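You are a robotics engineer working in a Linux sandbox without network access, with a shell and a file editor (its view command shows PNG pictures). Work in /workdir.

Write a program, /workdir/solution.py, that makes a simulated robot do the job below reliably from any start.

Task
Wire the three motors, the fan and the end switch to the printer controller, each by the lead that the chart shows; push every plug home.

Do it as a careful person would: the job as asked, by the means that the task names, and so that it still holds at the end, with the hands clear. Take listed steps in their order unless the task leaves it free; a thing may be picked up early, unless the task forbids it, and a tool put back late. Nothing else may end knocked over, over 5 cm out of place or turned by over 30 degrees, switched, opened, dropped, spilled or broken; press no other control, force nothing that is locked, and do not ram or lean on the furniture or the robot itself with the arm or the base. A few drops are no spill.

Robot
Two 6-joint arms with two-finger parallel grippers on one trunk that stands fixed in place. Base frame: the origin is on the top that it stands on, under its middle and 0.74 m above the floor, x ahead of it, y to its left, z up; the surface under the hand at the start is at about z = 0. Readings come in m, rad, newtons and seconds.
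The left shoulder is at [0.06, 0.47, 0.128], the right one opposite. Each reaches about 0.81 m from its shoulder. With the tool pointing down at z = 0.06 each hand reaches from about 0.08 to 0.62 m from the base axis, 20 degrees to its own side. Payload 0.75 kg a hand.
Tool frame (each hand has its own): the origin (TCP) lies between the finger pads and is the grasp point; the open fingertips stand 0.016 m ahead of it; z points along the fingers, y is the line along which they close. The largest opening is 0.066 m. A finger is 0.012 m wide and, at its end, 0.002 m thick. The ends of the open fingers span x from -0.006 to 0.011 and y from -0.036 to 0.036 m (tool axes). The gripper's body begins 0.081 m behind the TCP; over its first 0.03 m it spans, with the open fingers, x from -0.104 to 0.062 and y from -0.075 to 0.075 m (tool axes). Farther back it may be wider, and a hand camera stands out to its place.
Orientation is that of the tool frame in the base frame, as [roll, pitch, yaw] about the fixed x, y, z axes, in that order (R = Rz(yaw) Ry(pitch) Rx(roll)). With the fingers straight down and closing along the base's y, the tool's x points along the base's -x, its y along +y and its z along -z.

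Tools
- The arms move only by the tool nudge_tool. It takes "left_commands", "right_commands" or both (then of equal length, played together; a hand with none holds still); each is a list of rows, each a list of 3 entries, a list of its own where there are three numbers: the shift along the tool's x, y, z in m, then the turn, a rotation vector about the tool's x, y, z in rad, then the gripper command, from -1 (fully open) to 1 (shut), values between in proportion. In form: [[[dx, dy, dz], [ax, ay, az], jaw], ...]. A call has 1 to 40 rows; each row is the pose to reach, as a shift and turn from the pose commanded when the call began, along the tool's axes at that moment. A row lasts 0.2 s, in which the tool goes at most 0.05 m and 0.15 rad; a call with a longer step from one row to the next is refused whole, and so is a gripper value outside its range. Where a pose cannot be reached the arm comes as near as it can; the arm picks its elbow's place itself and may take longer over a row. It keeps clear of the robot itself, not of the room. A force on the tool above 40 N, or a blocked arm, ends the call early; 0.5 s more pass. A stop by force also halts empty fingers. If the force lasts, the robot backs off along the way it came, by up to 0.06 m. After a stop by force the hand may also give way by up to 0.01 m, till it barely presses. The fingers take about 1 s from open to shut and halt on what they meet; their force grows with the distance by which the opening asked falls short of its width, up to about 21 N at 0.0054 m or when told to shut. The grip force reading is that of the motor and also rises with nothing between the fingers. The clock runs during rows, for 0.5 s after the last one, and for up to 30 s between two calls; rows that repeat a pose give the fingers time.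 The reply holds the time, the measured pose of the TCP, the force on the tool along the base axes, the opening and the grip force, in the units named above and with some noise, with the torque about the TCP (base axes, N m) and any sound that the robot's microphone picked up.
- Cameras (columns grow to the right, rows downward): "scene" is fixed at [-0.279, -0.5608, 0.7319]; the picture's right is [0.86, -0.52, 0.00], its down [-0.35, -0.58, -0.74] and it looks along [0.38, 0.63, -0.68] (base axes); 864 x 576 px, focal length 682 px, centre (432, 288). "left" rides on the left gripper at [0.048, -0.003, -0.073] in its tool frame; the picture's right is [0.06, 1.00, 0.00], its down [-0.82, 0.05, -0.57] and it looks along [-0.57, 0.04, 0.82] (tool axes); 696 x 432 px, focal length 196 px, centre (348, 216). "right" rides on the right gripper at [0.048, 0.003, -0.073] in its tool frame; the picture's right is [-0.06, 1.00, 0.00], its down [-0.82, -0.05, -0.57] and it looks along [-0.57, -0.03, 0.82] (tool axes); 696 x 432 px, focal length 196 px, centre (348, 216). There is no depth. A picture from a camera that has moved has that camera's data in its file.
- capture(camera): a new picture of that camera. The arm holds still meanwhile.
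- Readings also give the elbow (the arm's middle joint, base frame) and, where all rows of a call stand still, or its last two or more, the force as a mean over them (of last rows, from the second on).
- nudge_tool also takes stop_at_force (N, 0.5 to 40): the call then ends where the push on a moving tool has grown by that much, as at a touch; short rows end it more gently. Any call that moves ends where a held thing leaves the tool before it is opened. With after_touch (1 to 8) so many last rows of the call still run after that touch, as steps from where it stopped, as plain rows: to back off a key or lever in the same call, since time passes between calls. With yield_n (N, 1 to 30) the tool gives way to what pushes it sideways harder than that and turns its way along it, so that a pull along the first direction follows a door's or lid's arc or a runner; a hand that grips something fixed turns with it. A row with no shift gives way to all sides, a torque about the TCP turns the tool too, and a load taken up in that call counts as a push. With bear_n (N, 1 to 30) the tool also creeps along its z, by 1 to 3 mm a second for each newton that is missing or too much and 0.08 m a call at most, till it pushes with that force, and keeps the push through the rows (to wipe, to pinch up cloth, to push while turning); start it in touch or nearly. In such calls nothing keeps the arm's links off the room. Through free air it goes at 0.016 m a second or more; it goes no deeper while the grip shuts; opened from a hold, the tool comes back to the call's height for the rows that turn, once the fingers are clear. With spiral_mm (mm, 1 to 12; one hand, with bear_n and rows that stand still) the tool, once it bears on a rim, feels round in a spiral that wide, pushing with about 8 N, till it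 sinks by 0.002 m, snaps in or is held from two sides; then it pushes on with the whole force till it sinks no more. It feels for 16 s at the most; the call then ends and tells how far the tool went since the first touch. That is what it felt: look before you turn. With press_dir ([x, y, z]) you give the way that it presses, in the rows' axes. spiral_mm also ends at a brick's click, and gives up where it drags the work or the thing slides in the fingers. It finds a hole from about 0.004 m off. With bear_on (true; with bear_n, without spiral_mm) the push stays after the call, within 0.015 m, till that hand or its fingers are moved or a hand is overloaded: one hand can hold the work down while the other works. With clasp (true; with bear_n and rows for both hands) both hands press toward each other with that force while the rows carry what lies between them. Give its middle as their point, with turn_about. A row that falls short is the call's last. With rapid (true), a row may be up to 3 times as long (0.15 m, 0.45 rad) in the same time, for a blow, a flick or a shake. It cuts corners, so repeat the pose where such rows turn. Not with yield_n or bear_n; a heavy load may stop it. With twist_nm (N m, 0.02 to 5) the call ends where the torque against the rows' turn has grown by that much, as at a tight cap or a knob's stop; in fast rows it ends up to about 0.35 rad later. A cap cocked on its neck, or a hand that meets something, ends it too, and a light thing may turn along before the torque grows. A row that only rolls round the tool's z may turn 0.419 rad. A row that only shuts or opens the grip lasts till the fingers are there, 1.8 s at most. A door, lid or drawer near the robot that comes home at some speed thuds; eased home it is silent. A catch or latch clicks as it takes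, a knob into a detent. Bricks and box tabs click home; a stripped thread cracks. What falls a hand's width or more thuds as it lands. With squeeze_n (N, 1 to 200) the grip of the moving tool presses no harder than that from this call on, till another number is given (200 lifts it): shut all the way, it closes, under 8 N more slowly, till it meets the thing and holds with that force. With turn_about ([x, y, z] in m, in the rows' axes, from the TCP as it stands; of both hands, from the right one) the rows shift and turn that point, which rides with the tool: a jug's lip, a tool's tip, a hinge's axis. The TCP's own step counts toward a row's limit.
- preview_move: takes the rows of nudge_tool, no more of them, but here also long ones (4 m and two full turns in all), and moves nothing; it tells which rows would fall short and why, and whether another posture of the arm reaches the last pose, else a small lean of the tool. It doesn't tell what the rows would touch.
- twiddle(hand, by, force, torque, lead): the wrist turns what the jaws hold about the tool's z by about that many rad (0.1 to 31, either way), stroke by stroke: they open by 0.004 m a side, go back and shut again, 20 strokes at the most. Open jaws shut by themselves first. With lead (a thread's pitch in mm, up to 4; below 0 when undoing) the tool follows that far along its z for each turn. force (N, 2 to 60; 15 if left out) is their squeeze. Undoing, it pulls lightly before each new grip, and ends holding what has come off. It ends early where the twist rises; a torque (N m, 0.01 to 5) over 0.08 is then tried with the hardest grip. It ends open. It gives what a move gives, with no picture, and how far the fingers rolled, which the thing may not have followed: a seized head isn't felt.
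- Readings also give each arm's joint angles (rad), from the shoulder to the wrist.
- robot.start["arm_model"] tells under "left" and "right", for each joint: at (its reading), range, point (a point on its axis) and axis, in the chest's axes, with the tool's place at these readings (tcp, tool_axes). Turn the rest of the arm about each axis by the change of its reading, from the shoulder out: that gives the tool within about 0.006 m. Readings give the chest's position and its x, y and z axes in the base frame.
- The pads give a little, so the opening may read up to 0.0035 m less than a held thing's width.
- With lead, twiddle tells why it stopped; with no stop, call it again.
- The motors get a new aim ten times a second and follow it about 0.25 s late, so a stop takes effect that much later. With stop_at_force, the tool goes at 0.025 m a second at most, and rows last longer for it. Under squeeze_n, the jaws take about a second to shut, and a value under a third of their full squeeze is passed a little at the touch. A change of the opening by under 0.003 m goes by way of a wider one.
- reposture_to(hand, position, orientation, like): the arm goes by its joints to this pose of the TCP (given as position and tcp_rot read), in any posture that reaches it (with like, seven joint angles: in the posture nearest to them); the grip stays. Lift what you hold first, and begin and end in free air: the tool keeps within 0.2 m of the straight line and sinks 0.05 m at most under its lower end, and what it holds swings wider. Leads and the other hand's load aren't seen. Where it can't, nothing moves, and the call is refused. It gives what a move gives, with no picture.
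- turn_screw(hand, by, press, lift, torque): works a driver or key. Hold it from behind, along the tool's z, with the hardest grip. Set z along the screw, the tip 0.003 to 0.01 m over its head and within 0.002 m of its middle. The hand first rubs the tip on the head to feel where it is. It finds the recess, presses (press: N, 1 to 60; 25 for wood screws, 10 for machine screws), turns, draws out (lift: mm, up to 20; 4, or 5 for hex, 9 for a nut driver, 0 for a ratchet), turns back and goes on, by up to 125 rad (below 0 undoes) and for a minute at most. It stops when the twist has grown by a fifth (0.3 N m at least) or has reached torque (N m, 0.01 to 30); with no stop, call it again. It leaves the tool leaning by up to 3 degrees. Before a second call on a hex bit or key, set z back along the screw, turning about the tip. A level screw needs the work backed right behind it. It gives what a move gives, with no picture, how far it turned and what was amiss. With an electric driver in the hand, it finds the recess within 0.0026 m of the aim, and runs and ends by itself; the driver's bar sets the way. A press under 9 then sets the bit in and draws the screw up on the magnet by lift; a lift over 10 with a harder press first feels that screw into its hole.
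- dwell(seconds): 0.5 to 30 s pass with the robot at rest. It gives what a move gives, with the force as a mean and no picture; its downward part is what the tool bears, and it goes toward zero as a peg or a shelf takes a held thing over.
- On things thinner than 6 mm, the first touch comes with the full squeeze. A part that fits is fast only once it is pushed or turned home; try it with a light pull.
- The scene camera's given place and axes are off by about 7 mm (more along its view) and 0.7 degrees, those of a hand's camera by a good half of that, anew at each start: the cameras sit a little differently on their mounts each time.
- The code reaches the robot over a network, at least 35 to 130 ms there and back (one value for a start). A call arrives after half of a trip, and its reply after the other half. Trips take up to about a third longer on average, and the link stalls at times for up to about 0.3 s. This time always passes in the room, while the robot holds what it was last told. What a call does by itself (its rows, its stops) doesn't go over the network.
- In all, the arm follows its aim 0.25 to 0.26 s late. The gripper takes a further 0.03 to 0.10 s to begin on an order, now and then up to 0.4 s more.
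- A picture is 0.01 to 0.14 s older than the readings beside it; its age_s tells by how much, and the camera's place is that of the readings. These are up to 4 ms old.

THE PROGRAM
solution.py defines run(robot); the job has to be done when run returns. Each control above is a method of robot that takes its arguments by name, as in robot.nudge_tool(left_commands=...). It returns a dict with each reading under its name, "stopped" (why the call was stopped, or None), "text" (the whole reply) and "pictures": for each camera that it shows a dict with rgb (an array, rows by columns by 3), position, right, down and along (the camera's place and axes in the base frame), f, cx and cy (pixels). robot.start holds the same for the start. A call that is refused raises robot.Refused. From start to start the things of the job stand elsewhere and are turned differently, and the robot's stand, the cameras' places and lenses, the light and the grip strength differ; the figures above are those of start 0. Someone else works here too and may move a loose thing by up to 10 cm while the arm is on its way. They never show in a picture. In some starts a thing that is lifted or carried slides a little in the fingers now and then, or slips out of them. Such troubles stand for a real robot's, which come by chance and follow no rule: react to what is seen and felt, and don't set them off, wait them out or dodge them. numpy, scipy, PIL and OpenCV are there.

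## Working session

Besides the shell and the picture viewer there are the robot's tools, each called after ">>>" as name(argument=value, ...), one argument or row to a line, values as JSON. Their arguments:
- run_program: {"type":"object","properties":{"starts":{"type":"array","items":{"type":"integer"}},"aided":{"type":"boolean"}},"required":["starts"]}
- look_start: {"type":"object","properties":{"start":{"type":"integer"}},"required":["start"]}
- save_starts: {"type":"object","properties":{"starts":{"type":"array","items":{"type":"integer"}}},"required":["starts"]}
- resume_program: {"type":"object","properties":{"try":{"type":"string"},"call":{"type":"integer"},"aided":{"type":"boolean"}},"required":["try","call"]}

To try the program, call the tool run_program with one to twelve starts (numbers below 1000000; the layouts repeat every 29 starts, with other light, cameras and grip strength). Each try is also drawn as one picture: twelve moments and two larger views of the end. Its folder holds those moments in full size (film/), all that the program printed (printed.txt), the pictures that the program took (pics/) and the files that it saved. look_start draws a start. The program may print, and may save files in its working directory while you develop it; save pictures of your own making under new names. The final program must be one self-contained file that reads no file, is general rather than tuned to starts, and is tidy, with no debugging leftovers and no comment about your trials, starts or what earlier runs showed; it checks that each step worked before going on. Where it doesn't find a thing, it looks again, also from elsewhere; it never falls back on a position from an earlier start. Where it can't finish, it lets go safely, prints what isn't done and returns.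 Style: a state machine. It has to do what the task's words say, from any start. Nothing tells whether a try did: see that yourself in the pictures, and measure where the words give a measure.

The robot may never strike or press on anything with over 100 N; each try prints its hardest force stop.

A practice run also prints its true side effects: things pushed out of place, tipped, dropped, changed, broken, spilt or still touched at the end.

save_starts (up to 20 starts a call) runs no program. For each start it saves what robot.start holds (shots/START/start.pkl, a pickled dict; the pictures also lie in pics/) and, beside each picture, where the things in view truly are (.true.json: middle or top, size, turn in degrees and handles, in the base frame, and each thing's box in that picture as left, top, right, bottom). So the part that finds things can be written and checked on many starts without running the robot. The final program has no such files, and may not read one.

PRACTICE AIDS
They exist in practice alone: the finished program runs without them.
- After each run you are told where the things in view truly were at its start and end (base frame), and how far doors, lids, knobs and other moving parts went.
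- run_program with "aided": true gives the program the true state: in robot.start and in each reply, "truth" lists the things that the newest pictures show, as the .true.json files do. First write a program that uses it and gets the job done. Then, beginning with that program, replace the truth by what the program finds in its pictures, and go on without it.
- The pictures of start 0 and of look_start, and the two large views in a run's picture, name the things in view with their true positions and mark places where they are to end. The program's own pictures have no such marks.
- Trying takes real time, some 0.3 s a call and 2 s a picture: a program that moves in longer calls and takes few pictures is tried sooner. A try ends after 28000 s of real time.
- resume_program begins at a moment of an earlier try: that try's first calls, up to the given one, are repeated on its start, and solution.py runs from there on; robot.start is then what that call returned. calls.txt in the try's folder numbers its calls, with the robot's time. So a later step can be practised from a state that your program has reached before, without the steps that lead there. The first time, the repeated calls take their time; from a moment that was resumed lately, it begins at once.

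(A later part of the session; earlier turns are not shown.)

```bash
cd /workdir; ls runs; for s in 0 1 9; do echo "=== $s"; grep -v "^\[[0-9]* [0-9]*s\] left [0-4]\|^\[[0-9]* [0-9]*s\] right [0-4]" runs/006_start$s/notes.txt | cut -c1-220 | head -70; done
```

```text
002_start0
003_start0
004_start1
004_start2
004_start6
005_start0
005_start1
005_start6
005_start9
006_start0
006_start1
006_start9
=== 0
[13 23s] [ 0.0577 -0.346   0.3073 -2.3525 -1.7843  0.8767] [ 0.0178 -2.1898 -1.7065] [-0.0811  0.3692 -0.0155] lag [[ 0.6465  3.7342 -3.6288 -0.4396  1.5523  1.3293]
 [ 0.9636 10.159   6.2152  4.8166  4.2793  2.33  ]]
[24 41s] [-0.5039 -0.5092  0.5425  0.5949  0.5083 -3.1189] [ 0.6868  1.0659 -1.1619] [ 0.3611  0.2097 -0.0557] lag [[-0.8857  1.3652 -5.4324  2.4595  2.5849 -3.3838]
 [ 1.3327 10.1575  9.6993  2.872   5.7645  2.6032]]
[27 46s] plug [0.1812 0.3577 0.0051] 16.76000925399015 0.7609907028978512 [([0.177, 0.358, 0.006], 17.0), ([0.201, 0.281, 0.006], 16.0)]
[28 48s]  err [ -0.7143  -1.5801 -35.5406  -2.2761  11.4093   2.2366] [-0.3 -0.5  3.9]
[29 50s]  err [ -1.5481  -5.5355 -51.4617 -11.9076  17.6673  -2.3048] [-1.1  0.   4.3]
[30 51s]  err [  0.2657  -8.212  -60.3389 -23.8856  24.7387  -8.1385] [ 0.3 -0.3  3. ]
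[32 52s] width 0.0
[32 52s] held [24.2326 -9.3843 66.3683] [-0.9043  1.7672  0.0839] 0.9999999542141152 -0.35552519504336955
[33 56s]  err [ -3.4083  -7.4369 -51.2812 -29.0982  17.9795 -12.4502]
[34 56s] held [23.9624 -7.5351 66.2769] [-1.0811  1.6418  0.7454] 0.3927742593969247 -0.35543274864209523
[34 56s] socket [-0.1481 -0.1143 -0.1004  0.1097 -0.7957 -0.2513] 0.9999999673734784 -0.14648748359429703
[35 57s]  err 0.012 [ -4.2566  -9.7733 -44.5038 -41.2071  23.2457 -14.9701] [-0.1 -0.1  2.4] [ -12.4078  129.0831  129.2765  -49.7469 -223.0937   98.5687]
[36 58s]  err 0.008 [ -1.9418 -11.6565 -38.4876 -43.9711   9.0714 -22.1775] [-0.5 -0.7  3. ] [  -9.4512  132.0971  125.4786  -49.046  -221.5938  102.5554]
[37 59s]  err 0.005 [ -1.0694 -11.6751 -34.5995 -44.7574  12.7433 -22.0312] [-1.2 -0.2  2.7] [ -12.1735  134.7064  121.2759  -51.0652 -215.907    96.6095]
[38 60s]  err 0.002 [ -0.8282 -13.4776 -30.0382 -53.8463   7.0583 -22.7484] [-0.7 -1.   2. ] [ -10.1772  134.3925  119.3795  -52.2229 -217.375   102.8347]
[40 62s]  push -0.002 [ 2.8566 19.1758 26.873  59.0674 -4.2287 24.1974] [ 0.6 -1.5  2.3] [  -8.9631  135.9982  119.8069  -51.9148 -219.7842  105.6694]
[41 63s]  push -0.005 [ 4.9236 19.353  26.4443 52.764  -1.8332 28.6304] [-0.1 -0.9  2.6] [  -7.9499  139.9957  114.4085  -51.4935 -214.5683  101.1005]
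[42 64s]  push -0.008 [ 8.3369 18.8214 26.4346 50.2237 -3.8057 27.577 ] [ 0.5 -0.4  3.9] [  -7.8457  140.435   113.0179  -53.107  -210.3953   99.7529]
[43 65s]  push -0.012 [11.0265 18.7775 26.1    50.6404 -1.9222 28.5859] [-0.9 -0.6  2.8] [ -10.3145  140.5748  111.9281  -54.008  -211.5344   96.6727]
[44 66s]  push -0.016 [14.6513 18.3943 25.6436 55.1992  0.5015 24.0546] [ 0.1 -1.   3.9] [ -11.0649  136.7384  115.1636  -54.7579 -214.1875  101.9356]
[45 68s]  push -0.022 [19.7286 19.9602 24.5513 60.1827  0.4288 30.7652] [-1.4  0.1  2.8] [ -13.7528  135.3863  112.0026  -50.4158 -217.7018   91.1682]
[46 69s]  push -0.028 [23.9173 19.4515 23.817  50.0407 11.6603 35.5337] [-0.7  1.   2.3] [  -8.3204  138.7513  108.9906  -54.3581 -211.9648   95.0905]
[47 70s]  push -0.034 [30.6908 20.3396 22.9996 58.4594  8.9684 29.3669] [-0.3  1.   2.4] [  -8.9277  135.0894  108.7195  -57.3594 -212.8425   98.1879]
[48 70s] [([0.177, 0.358, 0.006], 17.0, 90), ([0.201, 0.281, 0.006], 16.0, 90)] [0.2899 0.1734 0.0299]
[52 75s] [([0.177, 0.358, 0.006], 17.0, 90), ([0.201, 0.281, 0.006], 16.0, 90)] [0.2899 0.1734 0.0299]
[54 78s] plug [0.2039 0.2807 0.0052] 15.547020326590099 0.7721268765322609 [([0.177, 0.358, 0.006], 17.0), ([0.201, 0.281, 0.006], 16.0)]
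[55 81s]  err [  5.0051 -26.9316 -33.9542 -53.4582  -1.1554 -40.1372] [-1.5  0.3  3.1]
[56 82s]  err [  7.1965 -29.7437 -31.9013 -59.0578  -6.6124 -29.5809] [ 0.1 -1.2  4. ]
[57 84s]  err [  3.3546 -18.8306 -34.0905 -27.551    2.8635 -26.0564] [-1.2  1.1  2.1]
[59 85s] width 0.0002
[59 85s] held [ 12.8876 -20.7741  41.206 ] [-1.9388  0.6708 -0.9477] 0.9999999567800807 -0.43155875943182687
[60 89s]  err [ -9.1553 -12.5578   0.5738 -49.1247  36.4663 -31.1646]
[61 89s] held [ 12.8027 -20.8467  40.7592] [-1.8537  0.4366 -0.7727] 0.2251357488183192 -0.42865320616519786
[61 89s] socket [-0.1155 -0.0947 -0.3989 -0.0138 -0.6601  0.1255] 0.9469596859202487 -0.22172847057973483
[62 90s]  err 0.012 [ -5.4419  -6.4882  -1.8091 -35.7585  32.0215  -9.1193] [-3.   7.3 -0.1] [  -7.9976  113.9837   63.4223  -21.6453 -161.3473   66.568 ]
[63 91s]  err 0.008 [ -3.6363  -5.2544  -2.9302 -25.8025  26.9453 -10.3401] [-2.8  6.5  0.4] [ -10.2506  116.3588   63.2851  -17.2246 -163.2445   56.8296]
[64 92s]  err 0.005 [ -3.9744  -3.6978  -1.9196 -28.5038  19.648   -3.2087] [-2.   8.1  0. ] [  -9.2973  110.0465   73.6066  -17.8385 -171.9668   64.5941]
[65 93s]  err 0.002 [ -2.4078  -4.2906  -4.9267 -17.6539  13.6259  -2.189 ] [ 1.4 -7.9 -1.8] [  -8.8559   80.0006   92.5799  -19.8552 -171.542    66.1727]
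[67 94s]  push -0.002 [  3.4523   4.164    1.8268  14.8377 -12.3894   6.9558] [-2.7  6.3  0.3] [ -11.8639  116.5793   67.0123  -14.1694 -170.968    55.7633]
[68 95s]  push -0.005 [  6.5832   3.8757   0.3202  13.2659 -10.4525   7.2125] [-2.   8.4  0.1] [ -10.6667  114.706    65.4368  -15.8499 -166.177    55.548 ]
[69 96s]  push -0.008 [  8.9056   3.8675   0.2331  13.462  -10.5723   7.2696] [-3.1  7.6  1.1] [ -12.0809  115.1966   64.2526  -15.4674 -166.1496   53.8488]
[70 97s]  push -0.012 [ 13.5579   4.2533   0.2567  13.8642 -10.8069   7.3751] [-3.3  7.4  1. ] [ -10.6788  115.6415   63.5025  -14.9837 -165.6204   54.8996]
[71 98s]  push -0.016 [ 18.1191   4.8949   0.3484  14.2305 -10.0153   9.5025] [-3.1  6.4  0. ] [  -8.9887  116.3522   62.8741  -15.6172 -166.1962   54.9165]
[72 99s]  push -0.022 [20.5024  2.8138 -1.0277 12.9355 -5.3463  3.9571] [-4.8  7.9  1.6] [ -14.6295  114.1175   63.3326  -20.3813 -164.0999   55.7334]
[73 100s]  push -0.028 [20.2092  0.4207 -1.5851 12.6921  1.2112 -6.1619] [-8.3 11.4  2.1] [ -24.561   115.1289   61.7774  -27.1673 -164.4748   58.4488]
[74 101s]  push -0.034 [ 19.9764  -1.6272  -2.1274  14.1466   5.8336 -12.6009] [-10.2  13.6   1.8] [ -35.4885  115.3956   60.95    -31.3486 -167.744    56.2912]
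[75 101s] [([0.177, 0.358, 0.006], 17.0, 90), ([0.201, 0.281, 0.006], 16.0, 90)] [ 0.2884 -0.0016  0.0296]
[79 105s] [([0.177, 0.358, 0.006], 17.0, 90), ([0.201, 0.281, 0.006], 16.0, 90)] [ 0.2884 -0.0016  0.0296]
[82 111s] plug [ 0.1326 -0.243   0.0054] -20.771653789965796 0.7753154705366716 [([0.135, -0.242, 0.006], -20.0), ([0.107, -0.317, 0.006], -20.0)]
[83 113s]  err [-1.8026 -0.5573 -0.4302  2.7714  9.1172  2.6612] [-0.1  1.3  3.1]
[84 114s]  err [-0.2902 -0.2744 -0.8531  2.8438  0.7267 -4.6427] [0.5 1.2 3.2]
[85 115s]  err [-0.2428 -1.2741 -1.2959 -0.5855  2.4871 -1.915 ] [-0.7  0.7  9.6]
[87 116s] width 0.0153
[87 116s] held [-0.181  -0.7668 12.219 ] [-0.0523  0.0972  1.8311] 0.9999999612356715 -0.44345601322679995
[88 119s]  err [  0.73    -2.6577  -0.452  -12.0718  -2.6835   3.3219]
[89 119s] held [-0.2551 -0.7636 12.5186] [ 0.0378 -0.9804  1.6742] 0.9999999608733693 -0.4449524487621526
[89 119s] socket [ 0.0826  0.2009  0.1564  0.3776 -0.5033 -0.1351] 0.9999999714718782 -0.18198862396666796
[90 120s]  err 0.012 [ 0.1434 -0.37   -0.2153  3.5969  3.5055 -2.7328] [-2.9 -4.9  0.1] [ -6.1847   7.6726 -10.1419  11.8573   8.2708 -16.8969]
[91 121s]  err 0.008 [ 0.3178 -0.1359 -0.9131  3.1207  0.3357 -5.7944] [-3.8 -3.4  0.8] [-6.6259 10.2685 -8.9737  8.8592 -6.1202 -8.8223]
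[92 122s]  err 0.005 [-0.4093 -0.3002 -0.8271  0.5435 -5.6195 -2.4993] [-3.1 -4.6  1. ] [-1.1863  9.5521 -4.6104 -2.3395 -8.9175  5.5267]
[93 123s]  err 0.002 [-0.0015 -0.8288 -0.9133 -8.7215 -2.7283  0.2505] [-3.5 -2.8  1.4] [ 0.2255 13.6786 -6.7485 -7.6965 -2.6645  5.354 ]
[95 124s]  push -0.002 [ 0.3576  0.6015  0.1216 -1.2616 -3.4066  8.4295] [-5.4 -4.6 -0.5] [ -9.6498  14.7166 -11.2462   0.2514   1.378   -8.1196]
[96 125s]  push -0.005 [ 1.156   1.122  -0.705  -3.4773  2.907   9.477 ] [-9.1 -5.9  5.6] [-14.6846  13.3278 -10.9241   0.4648  -7.7534  -5.6371]
[97 126s]  push -0.008 [ 1.7732  1.4558 -1.8029 -4.8984  8.0936  6.8444] [-12.5  -7.7   6. ] [-20.9106  11.6745 -11.9812  -4.217  -10.7971 -10.6599]
[98 127s]  push -0.012 [ 3.5607  0.8347 -2.7105 -8.1188 13.4987 10.5924] [-14.1  -8.5   4.6] [-23.7969  13.2134 -15.7862 -17.4043 -13.0025  -5.1746]
[99 128s]  push -0.016 [  4.9703   0.7959  -4.6965 -10.4789  18.7454   9.6362] [-16.9  -8.1   4.4] [-29.6736  10.4116 -19.5776 -19.8192 -12.8912 -10.6971]
[100 129s]  push -0.022 [  6.9058   0.6248  -7.0755 -16.2777  28.3372  16.4951] [-22.3  -9.5   4.3] [-36.9611   9.0314 -25.2051 -27.3116 -15.0561  -5.1336]
[101 130s]  push -0.028 [  9.8619   0.4593  -9.3958 -20.5291  35.7837  14.9381] [-23.2 -10.6   4.2] [-42.9919   5.3621 -28.6924 -31.0121 -17.3496  -9.7687]
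=== 1
[13 23s] [-0.2484  0.1107 -0.2649 -0.176   0.6975 -3.8754] [-6.658   1.1237  3.0283] [ 0.1253 -0.2248  0.0688] lag [[ 3.7554 -4.1279  2.6507  8.2085 -2.8609 -5.3562]
 [ 2.0493  9.3042  4.5616  4.5106  2.3305  4.9379]]
[24 41s] [ 0.9972  0.4413  0.0736 -2.415  -0.5398 -1.224 ] [-5.8332  0.7885  4.4979] [ 0.3066  0.2641 -0.022 ] lag [[-2.5434  6.8018 -3.3188 -0.5546  3.7276 -1.8768]
 [ 1.0051 10.0315  7.4943  3.512   5.4385  1.5302]]
[27 46s] plug [0.2487 0.3552 0.0054] -27.2390625357686 0.7840273938781872 [([0.249, 0.357, 0.006], -28.0), ([0.212, 0.286, 0.006], -28.0)]
[28 48s]  err [-0.7825  0.1863 -0.2887 -3.316  -2.9995  6.1486] [0.4 0.8 4.2]
[29 49s]  err [ 0.1701  0.2037 -0.4105 -1.3446 -0.5387  5.519 ] [0.1 0.4 4.5]
[30 50s]  err [ 0.0358  0.1798 -2.2974 -3.7493  3.8444  5.0394] [-10.6   6.3  29.8]
[32 52s] width 0.0151
[32 52s] held [ 0.5882  4.6727 13.6904] [ 0.4117  0.3444 -4.3457] 0.4692823105426264 0.035636311388772074
[33 55s]  err [ 0.0543 -0.7885 -0.3    -7.5643 -0.9296 -5.7394]
[34 55s] held [ 0.616   4.5499 13.6916] [ 0.3851  0.7482 -3.961 ] 0.4624885277896991 0.036156025621647964
[34 55s] socket [ 0.3699 -0.2425  1.0004 -0.2261 -0.4598 -0.4937] 0.9999999737344651 -0.04337486518994921
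[35 56s]  err 0.012 [ 0.0966 -0.3635  1.2939 -1.3136 -2.6771  1.493 ] [-2.7  4.4  2. ] [ -1.0511   3.4279  -2.9654  -1.7703 -10.9871  -2.7298]
[36 56s]  err 0.008 [-0.3001  0.1366  0.403  -1.9049  1.1778  3.4805] [-2.2  4.9 -0.2] [ -1.8626   2.5673  -2.0856   1.249  -11.3246  -2.7643]
[37 57s]  err 0.005 [ 0.6081 -0.6604  0.2072 -3.7681  0.8127  4.774 ] [-2.6  4.1  1.3] [ -3.7717   4.5343  -4.7573   6.6227 -12.8955  -1.6881]
[38 58s]  err 0.002 [ 0.0232 -0.8626  0.9318  1.4419 -2.5675 -2.4487] [-3.1  4.7  0.8] [ 0.1912  3.9914 -6.7611  3.4654 -8.2521 -1.8324]
[40 59s]  push -0.002 [ 1.1651 -0.2452 -0.7596  0.7163  0.9607 -0.8444] [-4.6  5.6  0.5] [-3.7883  2.3991 -6.0861  1.3274 -6.1886 -4.339 ]
[41 60s]  push -0.005 [ 1.2335 -1.499  -1.4712  1.0837  5.1804 -7.5074] [-5.9  5.5 -0.3] [-11.4719   2.6842  -7.8543  -0.7692  -9.412   -1.7724]
[42 61s]  push -0.008 [  1.4021  -1.988   -1.7463   4.4024   8.7918 -13.1206] [-10.5   5.7   1.2] [-19.0022   4.0941  -9.5127  -9.4258 -13.5121   0.6588]
[43 62s]  push -0.012 [  1.5453  -3.1351  -2.1602   1.9916  12.5635 -13.8356] [-12.5   5.8   3.2] [-29.2279   6.7407 -13.1231 -14.3142 -14.3935  -5.7636]
[44 63s]  push -0.016 [  1.7679  -4.4143  -3.3621   3.8858  12.8293 -18.1464] [-17.6   8.    4.7] [-42.3376   5.9203 -17.3565 -11.2033 -14.7827 -17.1711]
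[45 64s]  push -0.022 [  1.6306  -6.407   -5.1922   7.9734  18.5292 -28.4529] [-21.8   9.1   3.7] [-59.9569   5.3058 -22.5086 -14.9393 -16.9856 -21.5438]
[46 65s]  push -0.028 [  1.806   -8.4243  -6.7018   8.8322  26.8327 -29.8277] [-27.2   9.7   5. ] [-74.855    4.622  -25.0099 -23.8508 -21.1742 -28.2291]
[47 66s]  push -0.034 [  2.2892  -9.827   -7.7935   6.0354  33.6461 -28.5637] [-30.3  10.7   6.3] [-87.5675   7.5845 -30.989  -31.4438 -22.1234 -37.5049]
[48 66s] [([0.269, 0.209, 0.025], 3.0, 89), ([0.215, 0.293, 0.006], 22.0, 90)] [0.2866 0.2233 0.031 ]
[52 70s] [([0.246, 0.219, 0.008], -28.0, 83), ([0.215, 0.293, 0.006], 22.0, 90)] [0.2866 0.2233 0.031 ]
[54 72s] plug [0.2144 0.2912 0.0054] 22.89322997874937 0.8112334529677447 [([0.246, 0.219, 0.008], -28.0), ([0.215, 0.293, 0.006], 22.0)]
[55 76s]  err [ 0.1047 -1.1735 -0.9765  3.4216 -1.2385  3.9157] [-1.2  5.7 -1.5]
[56 77s]  err [ 0.4337 -0.3401 -0.2334 -0.3179 -3.9083  0.3655] [ 0.3 -0.8  4. ]
[57 78s]  err [ 0.1905  0.2792 -1.9431 -2.7477  7.4886 -0.589 ] [-6.4  6.7 21.5]
[59 79s] width 0.015
[59 79s] held [-1.2581 -1.6474 14.1528] [ 0.216   0.7119 -0.7852] 0.9999999617463946 -0.20779212530005634
[60 83s]  err [-2.3422 -0.1601  6.0149 -3.9772 -5.2238 -0.1804]
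[61 83s] held [-1.3191 -1.6772 14.0735] [ 0.2258  1.6257 -0.7113] 0.9999999620362867 -0.20736466767478265
[61 83s] socket [-0.575  -0.1934  0.0881  0.3026 -0.3333 -0.0055] 0.9999999737352877 -0.028646603419023593
[62 84s]  err 0.012 [ 0.6285 -0.594   4.0657 -9.0144 -2.7547 -2.0393] [ 0.5  0.4 -4.5] [  6.4109 -23.5072  -5.3186   1.086    4.5453   2.5138]
[63 84s]  err 0.008 [ 1.5274  1.3134  1.4828 -0.9478  0.9026  2.238 ] [ 0.4 -4.  -4.1] [ -0.6301 -26.6484  -3.6256   3.3362  -4.5255  -3.8461]
[64 85s]  err 0.005 [ 1.6314  0.1201  1.0827 -2.9868  2.6726  3.4965] [ 0.2 -0.7 -3.4] [ -3.8368 -26.0955  -6.9926  11.0644  -4.4927  -6.5118]
[65 86s]  err 0.002 [-0.0541 -1.3796  0.7925 -2.8337  0.5629  1.5036] [ 0.   1.7 -1.5] [ -0.9612 -12.4633 -11.2631  11.5315  -2.7774  -4.1962]
[67 87s]  push -0.002 [ 1.521   1.3609  0.7586  0.8181  1.382  -1.237 ] [-2.4  5.7  0.7] [ -0.7841   3.0565 -13.89     9.0306   0.2036  -1.6957]
[68 88s]  push -0.005 [ 1.275  -1.4813  0.9757 -2.2166  4.1977 -5.3345] [-3.9  7.1  0.1] [-7.8288  1.0609 -8.665   0.4589 -5.233  -1.9956]
[69 89s]  push -0.008 [ 1.6407 -3.1007  1.0186 -4.2302  6.0998 -9.0633] [-4.3  5.6  1.3] [-13.2545   1.0101  -7.7299  -5.084   -4.9566  -2.5601]
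[70 90s]  push -0.012 [ 1.6409 -3.3003  1.0183 -4.2304  6.1004 -9.0627] [-6.3  9.   1.7] [-22.0033   3.9562 -12.7153  -4.2148  -6.3177 -11.8929]
[71 91s]  push -0.016 [  1.5072  -4.2512   0.1731  -0.5578   7.5067 -16.609 ] [-8.9  9.1  2.1] [-30.8445   3.7304 -15.0298  -4.7896  -8.0296 -12.3249]
[72 92s]  push -0.022 [  1.422   -6.9705  -0.655    0.1433  11.7357 -29.2569] [-10.6   9.    1.7] [-42.9577   3.5278 -16.2934  -9.3125  -7.5969  -9.6031]
[73 93s]  push -0.028 [  1.258  -10.6315  -1.4652  -3.8464  15.5299 -33.7053] [-12.3  11.1   1.5] [-55.8744   1.3435 -14.343  -13.7155  -7.1939 -16.6268]
[74 94s]  push -0.034 [  1.4421 -12.8642  -1.7308   1.5401  21.1227 -45.5567] [-14.8  11.8   0.7] [-66.9711   0.6891 -12.1562 -20.047  -14.0761 -10.0547]
[75 94s] [([0.206, 0.167, 0.007], 248.0, 87), ([0.268, 0.038, 0.03], -2.0, 90)] [0.2865 0.0483 0.0301]
[79 98s] [([0.206, 0.168, 0.007], 248.0, 87), ([0.267, 0.038, 0.006], 166.0, 89)] [0.2865 0.0483 0.0301]
[82 104s] plug [ 0.1831 -0.2052  0.0057] -1.9111506064730335 0.8248899808206795 [([0.182, -0.203, 0.006], -2.0), ([0.179, -0.283, 0.006], -2.0)]
[83 106s]  err [ 2.2726 -2.2635  1.0777  1.1648  6.0426 -9.2397] [0.2 1.3 3.3]
[84 107s]  err [-0.4003 -0.4789  0.3096  0.7294 -5.385  -3.3376] [-1.6  1.2  4.1]
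[85 108s]  err [-0.5945 -0.2811 -1.2085  1.0877  4.0901 -1.7996] [-1.5 -1.9 10.4]
[87 109s] width 0.0149
[87 109s] held [ 0.2902 -0.1205 12.8531] [ 0.5433  0.5825 -0.568 ] 0.9999999621013894 -0.10409319623858324
[88 112s]  err [ 2.3794 -0.7073  1.2267 -3.3113 -3.0467  2.9729]
[89 112s] held [ 0.3227 -0.0989 12.6629] [ 0.6042  1.0072 -0.7656] 0.9999999622625079 -0.10321373786677396
[89 112s] socket [-0.1483 -0.0838 -0.1755 -0.4287 -0.3257  0.0455] 0.9999999721775684 -0.05291346755457459
[90 113s]  err 0.012 [ 0.6137  0.2265  0.134  -5.7201 -1.2247 -2.4098] [-2.4 -4.1  1.1] [ -5.5566  17.1312 -16.7063   0.2127   3.2065  -9.454 ]
[91 113s]  err 0.008 [-0.431   0.9307 -0.6641  1.3215  0.678  -2.7969] [-2.9 -5.1 -0.3] [ -3.6307  18.845  -16.1035   0.6603  10.6077  -4.4711]
[92 114s]  err 0.005 [ 0.0091 -0.5749  0.4625  3.2934  0.5494 -2.1408] [-3.9 -4.6  0.9] [ -6.715   13.482  -12.8493   3.8946  -1.9312  -7.7427]
[93 115s]  err 0.002 [-0.0762 -0.4797  0.1698  3.5688  2.4543 -3.1281] [-3.8 -4.2  0. ] [ -8.3955  12.6376 -12.2068   7.3565  -3.3205  -9.4519]
[95 116s]  push -0.002 [ 1.0008  0.6436 -0.7592  4.7378  1.5656 -1.7341] [-3.6 -4.4  1.1] [ -8.9478  13.7222 -15.5197   4.5091   2.9272 -13.2162]
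[96 117s]  push -0.005 [ 1.7759  0.9142 -0.5045  0.6232  6.5964  5.5926] [-6.9 -5.4 -0.8] [-13.2918  16.2576 -15.5223  -4.5692   9.2396  -2.0246]
[97 118s]  push -0.008 [ 2.8604  1.2298 -0.8647  2.8128  8.4073 -6.7543] [-10.5  -8.3   7.4] [-19.636   15.3272 -15.1725  -9.2147  -7.1235 -19.3688]
[98 119s]  push -0.012 [ 3.051   1.2922 -1.3708  0.8342  8.5284 -3.4135] [-16.1 -11.2  10. ] [-31.1584  18.9866 -22.1355  -6.5854  -8.9634 -29.291 ]
[99 120s]    << nudge_tool ['heard: snap']
[99 120s]  push -0.016 [ 8.1555  0.829  -1.3959 -2.3781  8.6707 -4.5595] [-12.3 -10.2   7.6] [-27.9446  16.9869 -19.6381  -6.3092 -11.7682 -26.2433]
[100 121s]  push -0.022 [ 8.5961  1.0116 -2.0017 -5.4282 15.6933 -0.8144] [-22.6 -17.5  14.4] [-40.5713  22.147  -26.232  -14.1064 -17.6976 -28.0792]
=== 9
[13 24s] [-0.2685  0.1764 -0.4973  2.9773 -0.286   2.0239] [-4.0475  2.647   8.5646] [ 0.1946  0.0662 -0.0361] lag [[-2.6645  0.2228  0.8212  3.475   1.2909 -1.1423]
 [ 0.9676  9.2243  5.1038  5.796   3.4558  2.3159]]
[24 43s] [ 1.3016  0.4457 -0.7235 -3.3753 -1.2378  0.6066] [ 5.7935  2.3901 -3.7566] [0.3991 0.0508 0.0105] lag [[-4.9673  1.3229 -1.7223  4.4444 -0.5324 -6.1786]
 [ 1.3217  9.3254  6.3371  2.5044  2.4717  1.4889]]
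[27 48s] plug [0.2436 0.3209 0.0052] 6.671201647766305 0.7929970875465903 [([0.238, 0.324, 0.006], 5.0), ([0.246, 0.244, 0.006], 5.0)]
[28 51s]  err [ 0.7627  1.8359 -0.2577  3.0358  1.3053  8.7502] [-0.8 -0.8  4. ]
[29 52s]  err [ 0.3376  0.1883 -0.2447 -2.1379  0.3489 -3.9809] [ 0.2 -1.3  4.4]
[30 53s]  err [-0.3671  0.6637 -1.4495 -0.707   2.8917 -2.876 ] [-3.8  0.1 14. ]
[32 54s] width 0.0149
[32 54s] held [ 0.231   0.7671 12.8393] [ 0.7451  0.2884 11.3331] 0.4283805852779376 -0.25547107075216113
[33 57s]  err [ -0.8926  -2.523    1.4258 -11.4669  -0.6771   0.0547]
[34 57s] held [ 0.1021 -0.9337 12.7847] [1.7634 1.4667 4.0412] 0.6554473086715162 -0.2581864364622814
[34 57s] socket [ 0.4736 -0.3937  0.1911 -0.6941 -0.4212  0.1761] 0.8122426639683459 0.12457420893033852
[35 59s]  err 0.012 [-0.7701 -0.5362 -0.2301  0.6054  0.3454  2.4806] [-1.3  5.8  0.5] [ 3.4364  7.651  -6.4294  2.666   2.572   2.5237]
[36 60s]  err 0.008 [ 0.4973 -0.603   0.4624  0.4394 -1.5808 -4.4889] [-2.9  4.1  0.5] [-1.5664  7.5402 -8.0559  7.804  -0.0109 -6.1096]
[37 61s]  err 0.005 [ 0.6166  1.8215 -0.6546  3.6974 -0.7915 -1.1698] [-1.9  5.2  0. ] [-4.4888  6.442  -2.9176  5.2997 -8.0699 -6.9084]
[38 62s]  err 0.002 [-0.4824  1.0257 -0.3934  5.3143  0.6049  3.1094] [-1.6  2.8  1.2] [-1.7327  7.5666 -4.6248  2.6096 -2.0897 -2.6981]
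[40 63s]  push -0.002 [ 1.0629  0.9202 -0.5151  2.7401 -0.8157 -3.7164] [-3.6  5.4 -0.4] [-4.4257  8.9675 -9.6452  9.6094  4.6527 -4.8943]
[41 64s]  push -0.005 [ 1.5217 -0.3016 -1.6262  3.3325  5.0525 -2.8732] [-5.6  6.7  0.5] [-10.307    5.8605  -7.6835   2.3526  -2.7644  -6.0943]
[42 65s]  push -0.008 [ 1.6172 -0.5447 -2.1413  5.2306  4.8705 -2.1027] [-9.4  7.7  3.9] [-19.555    6.4993 -10.8036   0.77    -9.4013 -17.957 ]
[43 66s]  push -0.012 [ 1.3198 -1.103  -2.8914  5.9777 14.4339 -8.4112] [-13.2  10.8   5.9] [-26.1309   9.5099 -14.2567  -8.2546 -11.0547  -8.0441]
[44 67s]  push -0.016 [ 1.4902 -2.327  -4.1737  8.2374 18.0805 -9.7484] [-16.2  10.3   5.7] [-36.7173   7.5167 -15.4624 -15.0721 -14.0838 -15.5094]
[45 68s]  push -0.022 [  1.892   -4.0615  -5.9157  12.9224  19.9757 -21.8983] [-19.5  11.8   4.8] [-52.5081   6.9131 -21.2013 -12.9255 -14.4025 -20.7849]
[46 69s]  push -0.028 [  3.1513  -5.4068  -8.1371  18.1199  25.8168 -29.218 ] [-21.3  12.9   3.6] [-63.9066   3.9569 -24.0577 -16.5977 -16.4751 -21.8961]
[47 70s]  push -0.034 [  5.5968  -6.7869 -10.8108  21.011   36.6126 -38.8004] [-22.6   9.7   0.5] [-68.2465  -0.0657 -25.4451 -29.641  -14.7444  -8.0323]
[48 70s] [([0.27, 0.169, 0.022], -6.0, 110), ([0.245, 0.242, 0.006], 33.0, 90)] [0.2924 0.1721 0.0302]
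[52 75s] [([0.261, 0.172, 0.008], -19.0, 82), ([0.245, 0.242, 0.006], 34.0, 90)] [0.2924 0.1721 0.0302]
[54 77s] plug [0.2503 0.2391 0.0048] 33.66566443966359 0.77658762945427 [([0.261, 0.172, 0.008], -19.0), ([0.245, 0.242, 0.006], 34.0)]
[55 79s]  err [ -0.8216  -1.0807   1.3805 -11.2176   1.2516   0.4161] [-3.   4.4  0.4]
[56 80s]  err [-0.8138  0.4979 -0.2579  7.2898  0.9742 -5.1333] [ 0.8 -2.5  2.6]
[57 81s]  err [-0.7475  0.5303 -0.8546  4.2169  0.765  -3.6281] [ 0.2 -1.1  5.8]
[59 83s] width 0.0154
[59 83s] held [-1.6274 -1.6554 13.0213] [ 0.5194  0.1445 -0.8518] 0.9999999628231685 -0.3183102204564001
[60 87s]  err [ 0.049  -1.7639  1.2455 -8.9217 -0.9173  1.5706]
[61 87s] held [-1.6422 -1.634  12.7484] [ 0.458  -0.7756 -0.015 ] 0.9999999625873294 -0.31707144672673854
[61 87s] socket [-0.6654 -0.1029 -0.0548  0.2097 -0.4893 -0.1733] 0.8948397392227726 0.14490466200472782
[62 88s]  err 0.012 [ 0.0585 -0.0481  0.8155 -0.3802  1.1084  1.6586] [-2.6  7.8  0.1] [-0.9236  5.0064 -9.7089 10.1704 -4.9122 -0.4877]
[63 88s]  err 0.008 [ 0.8146  0.3947 -0.2187  3.6562  0.0613  2.1896] [-1.8  7.9  0. ] [ -2.1172   7.6567 -12.4019   9.2752   5.6871  -1.0024]
[64 89s]  err 0.005 [ 0.5852  0.711  -0.3219  5.5759 -0.0323 -2.9988] [-1.9  9.4  0.6] [ -2.5244   7.9284 -12.1038   8.8238   8.2434  -6.079 ]
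[65 90s]  err 0.002 [ 0.8267 -0.0694  0.4193 -6.198  -1.3824 -0.0783] [-3.   8.1 -0.5] [-3.7346  3.8665 -6.6484  8.2756 -1.4162 -2.2379]
[67 91s]  push -0.002 [ 1.146  -0.8525 -0.5066  2.1428 -0.5254  1.6756] [-2.9  8.   1.1] [ -5.5936   1.1903  -3.2912   9.5867 -10.9411  -6.2266]
[68 92s]  push -0.005 [ 1.5011 -1.3514 -0.8772 -2.4048  5.574   1.8938] [-2.   0.  -0.6] [ -8.1437 -13.8755  -1.504    2.575   -7.0259  -7.6461]
[69 94s]  push -0.008 [ 1.7761 -1.2583 -0.8132  2.3057  5.4708  3.3864] [-6.3 12.8  0.5] [-14.0606   0.7054  -6.7172  -0.6344 -14.3101 -13.5036]
[70 95s]  push -0.012 [ 1.8494 -1.3796 -1.6546  4.1645  7.3239  2.0236] [-8.6 15.3  2.6] [-21.141    5.0318 -11.6837  -1.3809 -14.8662 -19.0723]
[71 96s]  push -0.016 [ 1.9382 -1.4904 -1.672   4.1802  8.316   1.9693] [-11.1  17.1   3.6] [-28.3402   8.5479 -17.6968  -1.5346 -15.005  -26.5333]
[72 97s]  push -0.022 [ 1.958  -2.5411 -2.2981  9.0505 13.2056  3.1982] [-13.   21.3   5.6] [-39.1385   6.8766 -15.3864  -5.3598 -24.8004 -34.4668]
[73 98s]  push -0.028 [ 2.4642 -2.9471 -4.8405 15.571  19.6085 -2.6933] [-14.7  21.1   3.9] [-47.754    5.2284 -19.5351  -9.8745 -27.4088 -34.7476]
[74 99s]  push -0.034 [ 3.7959 -3.2759 -7.782  22.3204 31.89   -7.9152] [-18.1  26.1   3.7] [-52.4869   1.7533 -20.0415 -21.0289 -32.0966 -28.4779]
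[75 99s] [([0.189, 0.11, 0.01], 260.0, 93), ([0.27, -0.003, 0.025], 3.0, 104)] [ 0.2925 -0.0026  0.0299]
[79 103s] [([0.189, 0.11, 0.01], 259.0, 92), ([0.266, -0.007, 0.006], 172.0, 90)] [ 0.2925 -0.0026  0.0299]
[82 110s] plug [ 0.1277 -0.2607  0.006 ] 8.464652449165575 0.819251202782942 [([0.121, -0.257, 0.006], 8.0), ([0.132, -0.336, 0.006], 8.0)]
[83 112s]  err [-0.6369 -0.4368 -0.2791 -0.1136  8.6279 -0.7229] [-0.6  0.7  4.3]
[84 113s]  err [-0.3193 -0.3629 -0.2906  0.3964  5.4119 -2.9975] [-0.5  0.7  4.5]
[85 114s]  err [-0.2743 -1.1515 -2.6582 -4.8903  3.0926 -4.3811] [-6.6 -4.6 26.6]
[86 115s]    << nudge_tool ['stops so far: 1, the hardest at 43 N', 'stopped in row 1 (right hand): the force on the tool passed its limit at 43 N (the readings are from after the stop); the commanded pose is now the mea
[87 115s] width 0.0269
[87 115s] held [-0.2961 -1.5779 14.6616] [-0.5105  0.4486  0.9923] 0.9999999585682637 -0.15550772769417395
[88 118s]    << nudge_tool ['stops so far: 1, the hardest at 43 N']
[88 118s]  err [  1.2411   1.024    2.7303   5.4915 -10.9846   4.5672]
[89 118s] held [ 1.4284 -0.8549 17.8231] [-0.5041  1.8181 -0.1663] 0.9999999604812438 -0.16568392630818027
[89 118s] socket [ 0.2036  0.1256  0.0841 -0.0531 -0.4535 -0.0276] 0.9709328824479839 -0.07083405254328434
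[90 119s]    << nudge_tool ['stops so far: 1, the hardest at 43 N']
[90 119s]  err 0.012 [ 0.462  -1.2499 -0.9412 -4.7775 -0.2187  2.6256] [ 0.8  0.8 -3.1] [ -3.0468 -13.5291  -6.1684 -12.9922  -5.2474   1.2639]
[91 120s]    << nudge_tool ['stops so far: 1, the hardest at 43 N']
[91 120s]  err 0.008 [ 0.3021  1.7473 -0.2139  3.7871 -0.1879  0.5646] [-4.1 -4.   1.3] [ -0.672    4.7384  -9.986  -12.2435  -8.7015   4.5936]
[92 121s]    << nudge_tool ['stops so far: 1, the hardest at 43 N']
[92 121s]  err 0.005 [ 0.4036  0.8737  1.1487  4.9395 -2.3293  2.7832] [-4.  -4.   1.1] [-1.7587 -0.0084 -9.2894 -8.6713 -9.4716  0.5488]
[93 122s]    << nudge_tool ['stops so far: 1, the hardest at 43 N']
[93 122s]  err 0.002 [ 0.2758  0.0658  0.1346  3.5409 -2.0854  0.2284] [-3.4 -3.3  0.1] [ -2.5319  -0.1074  -7.0155 -11.0295 -12.5472   3.9139]
[95 123s]    << nudge_tool ['stops so far: 1, the hardest at 43 N']
```

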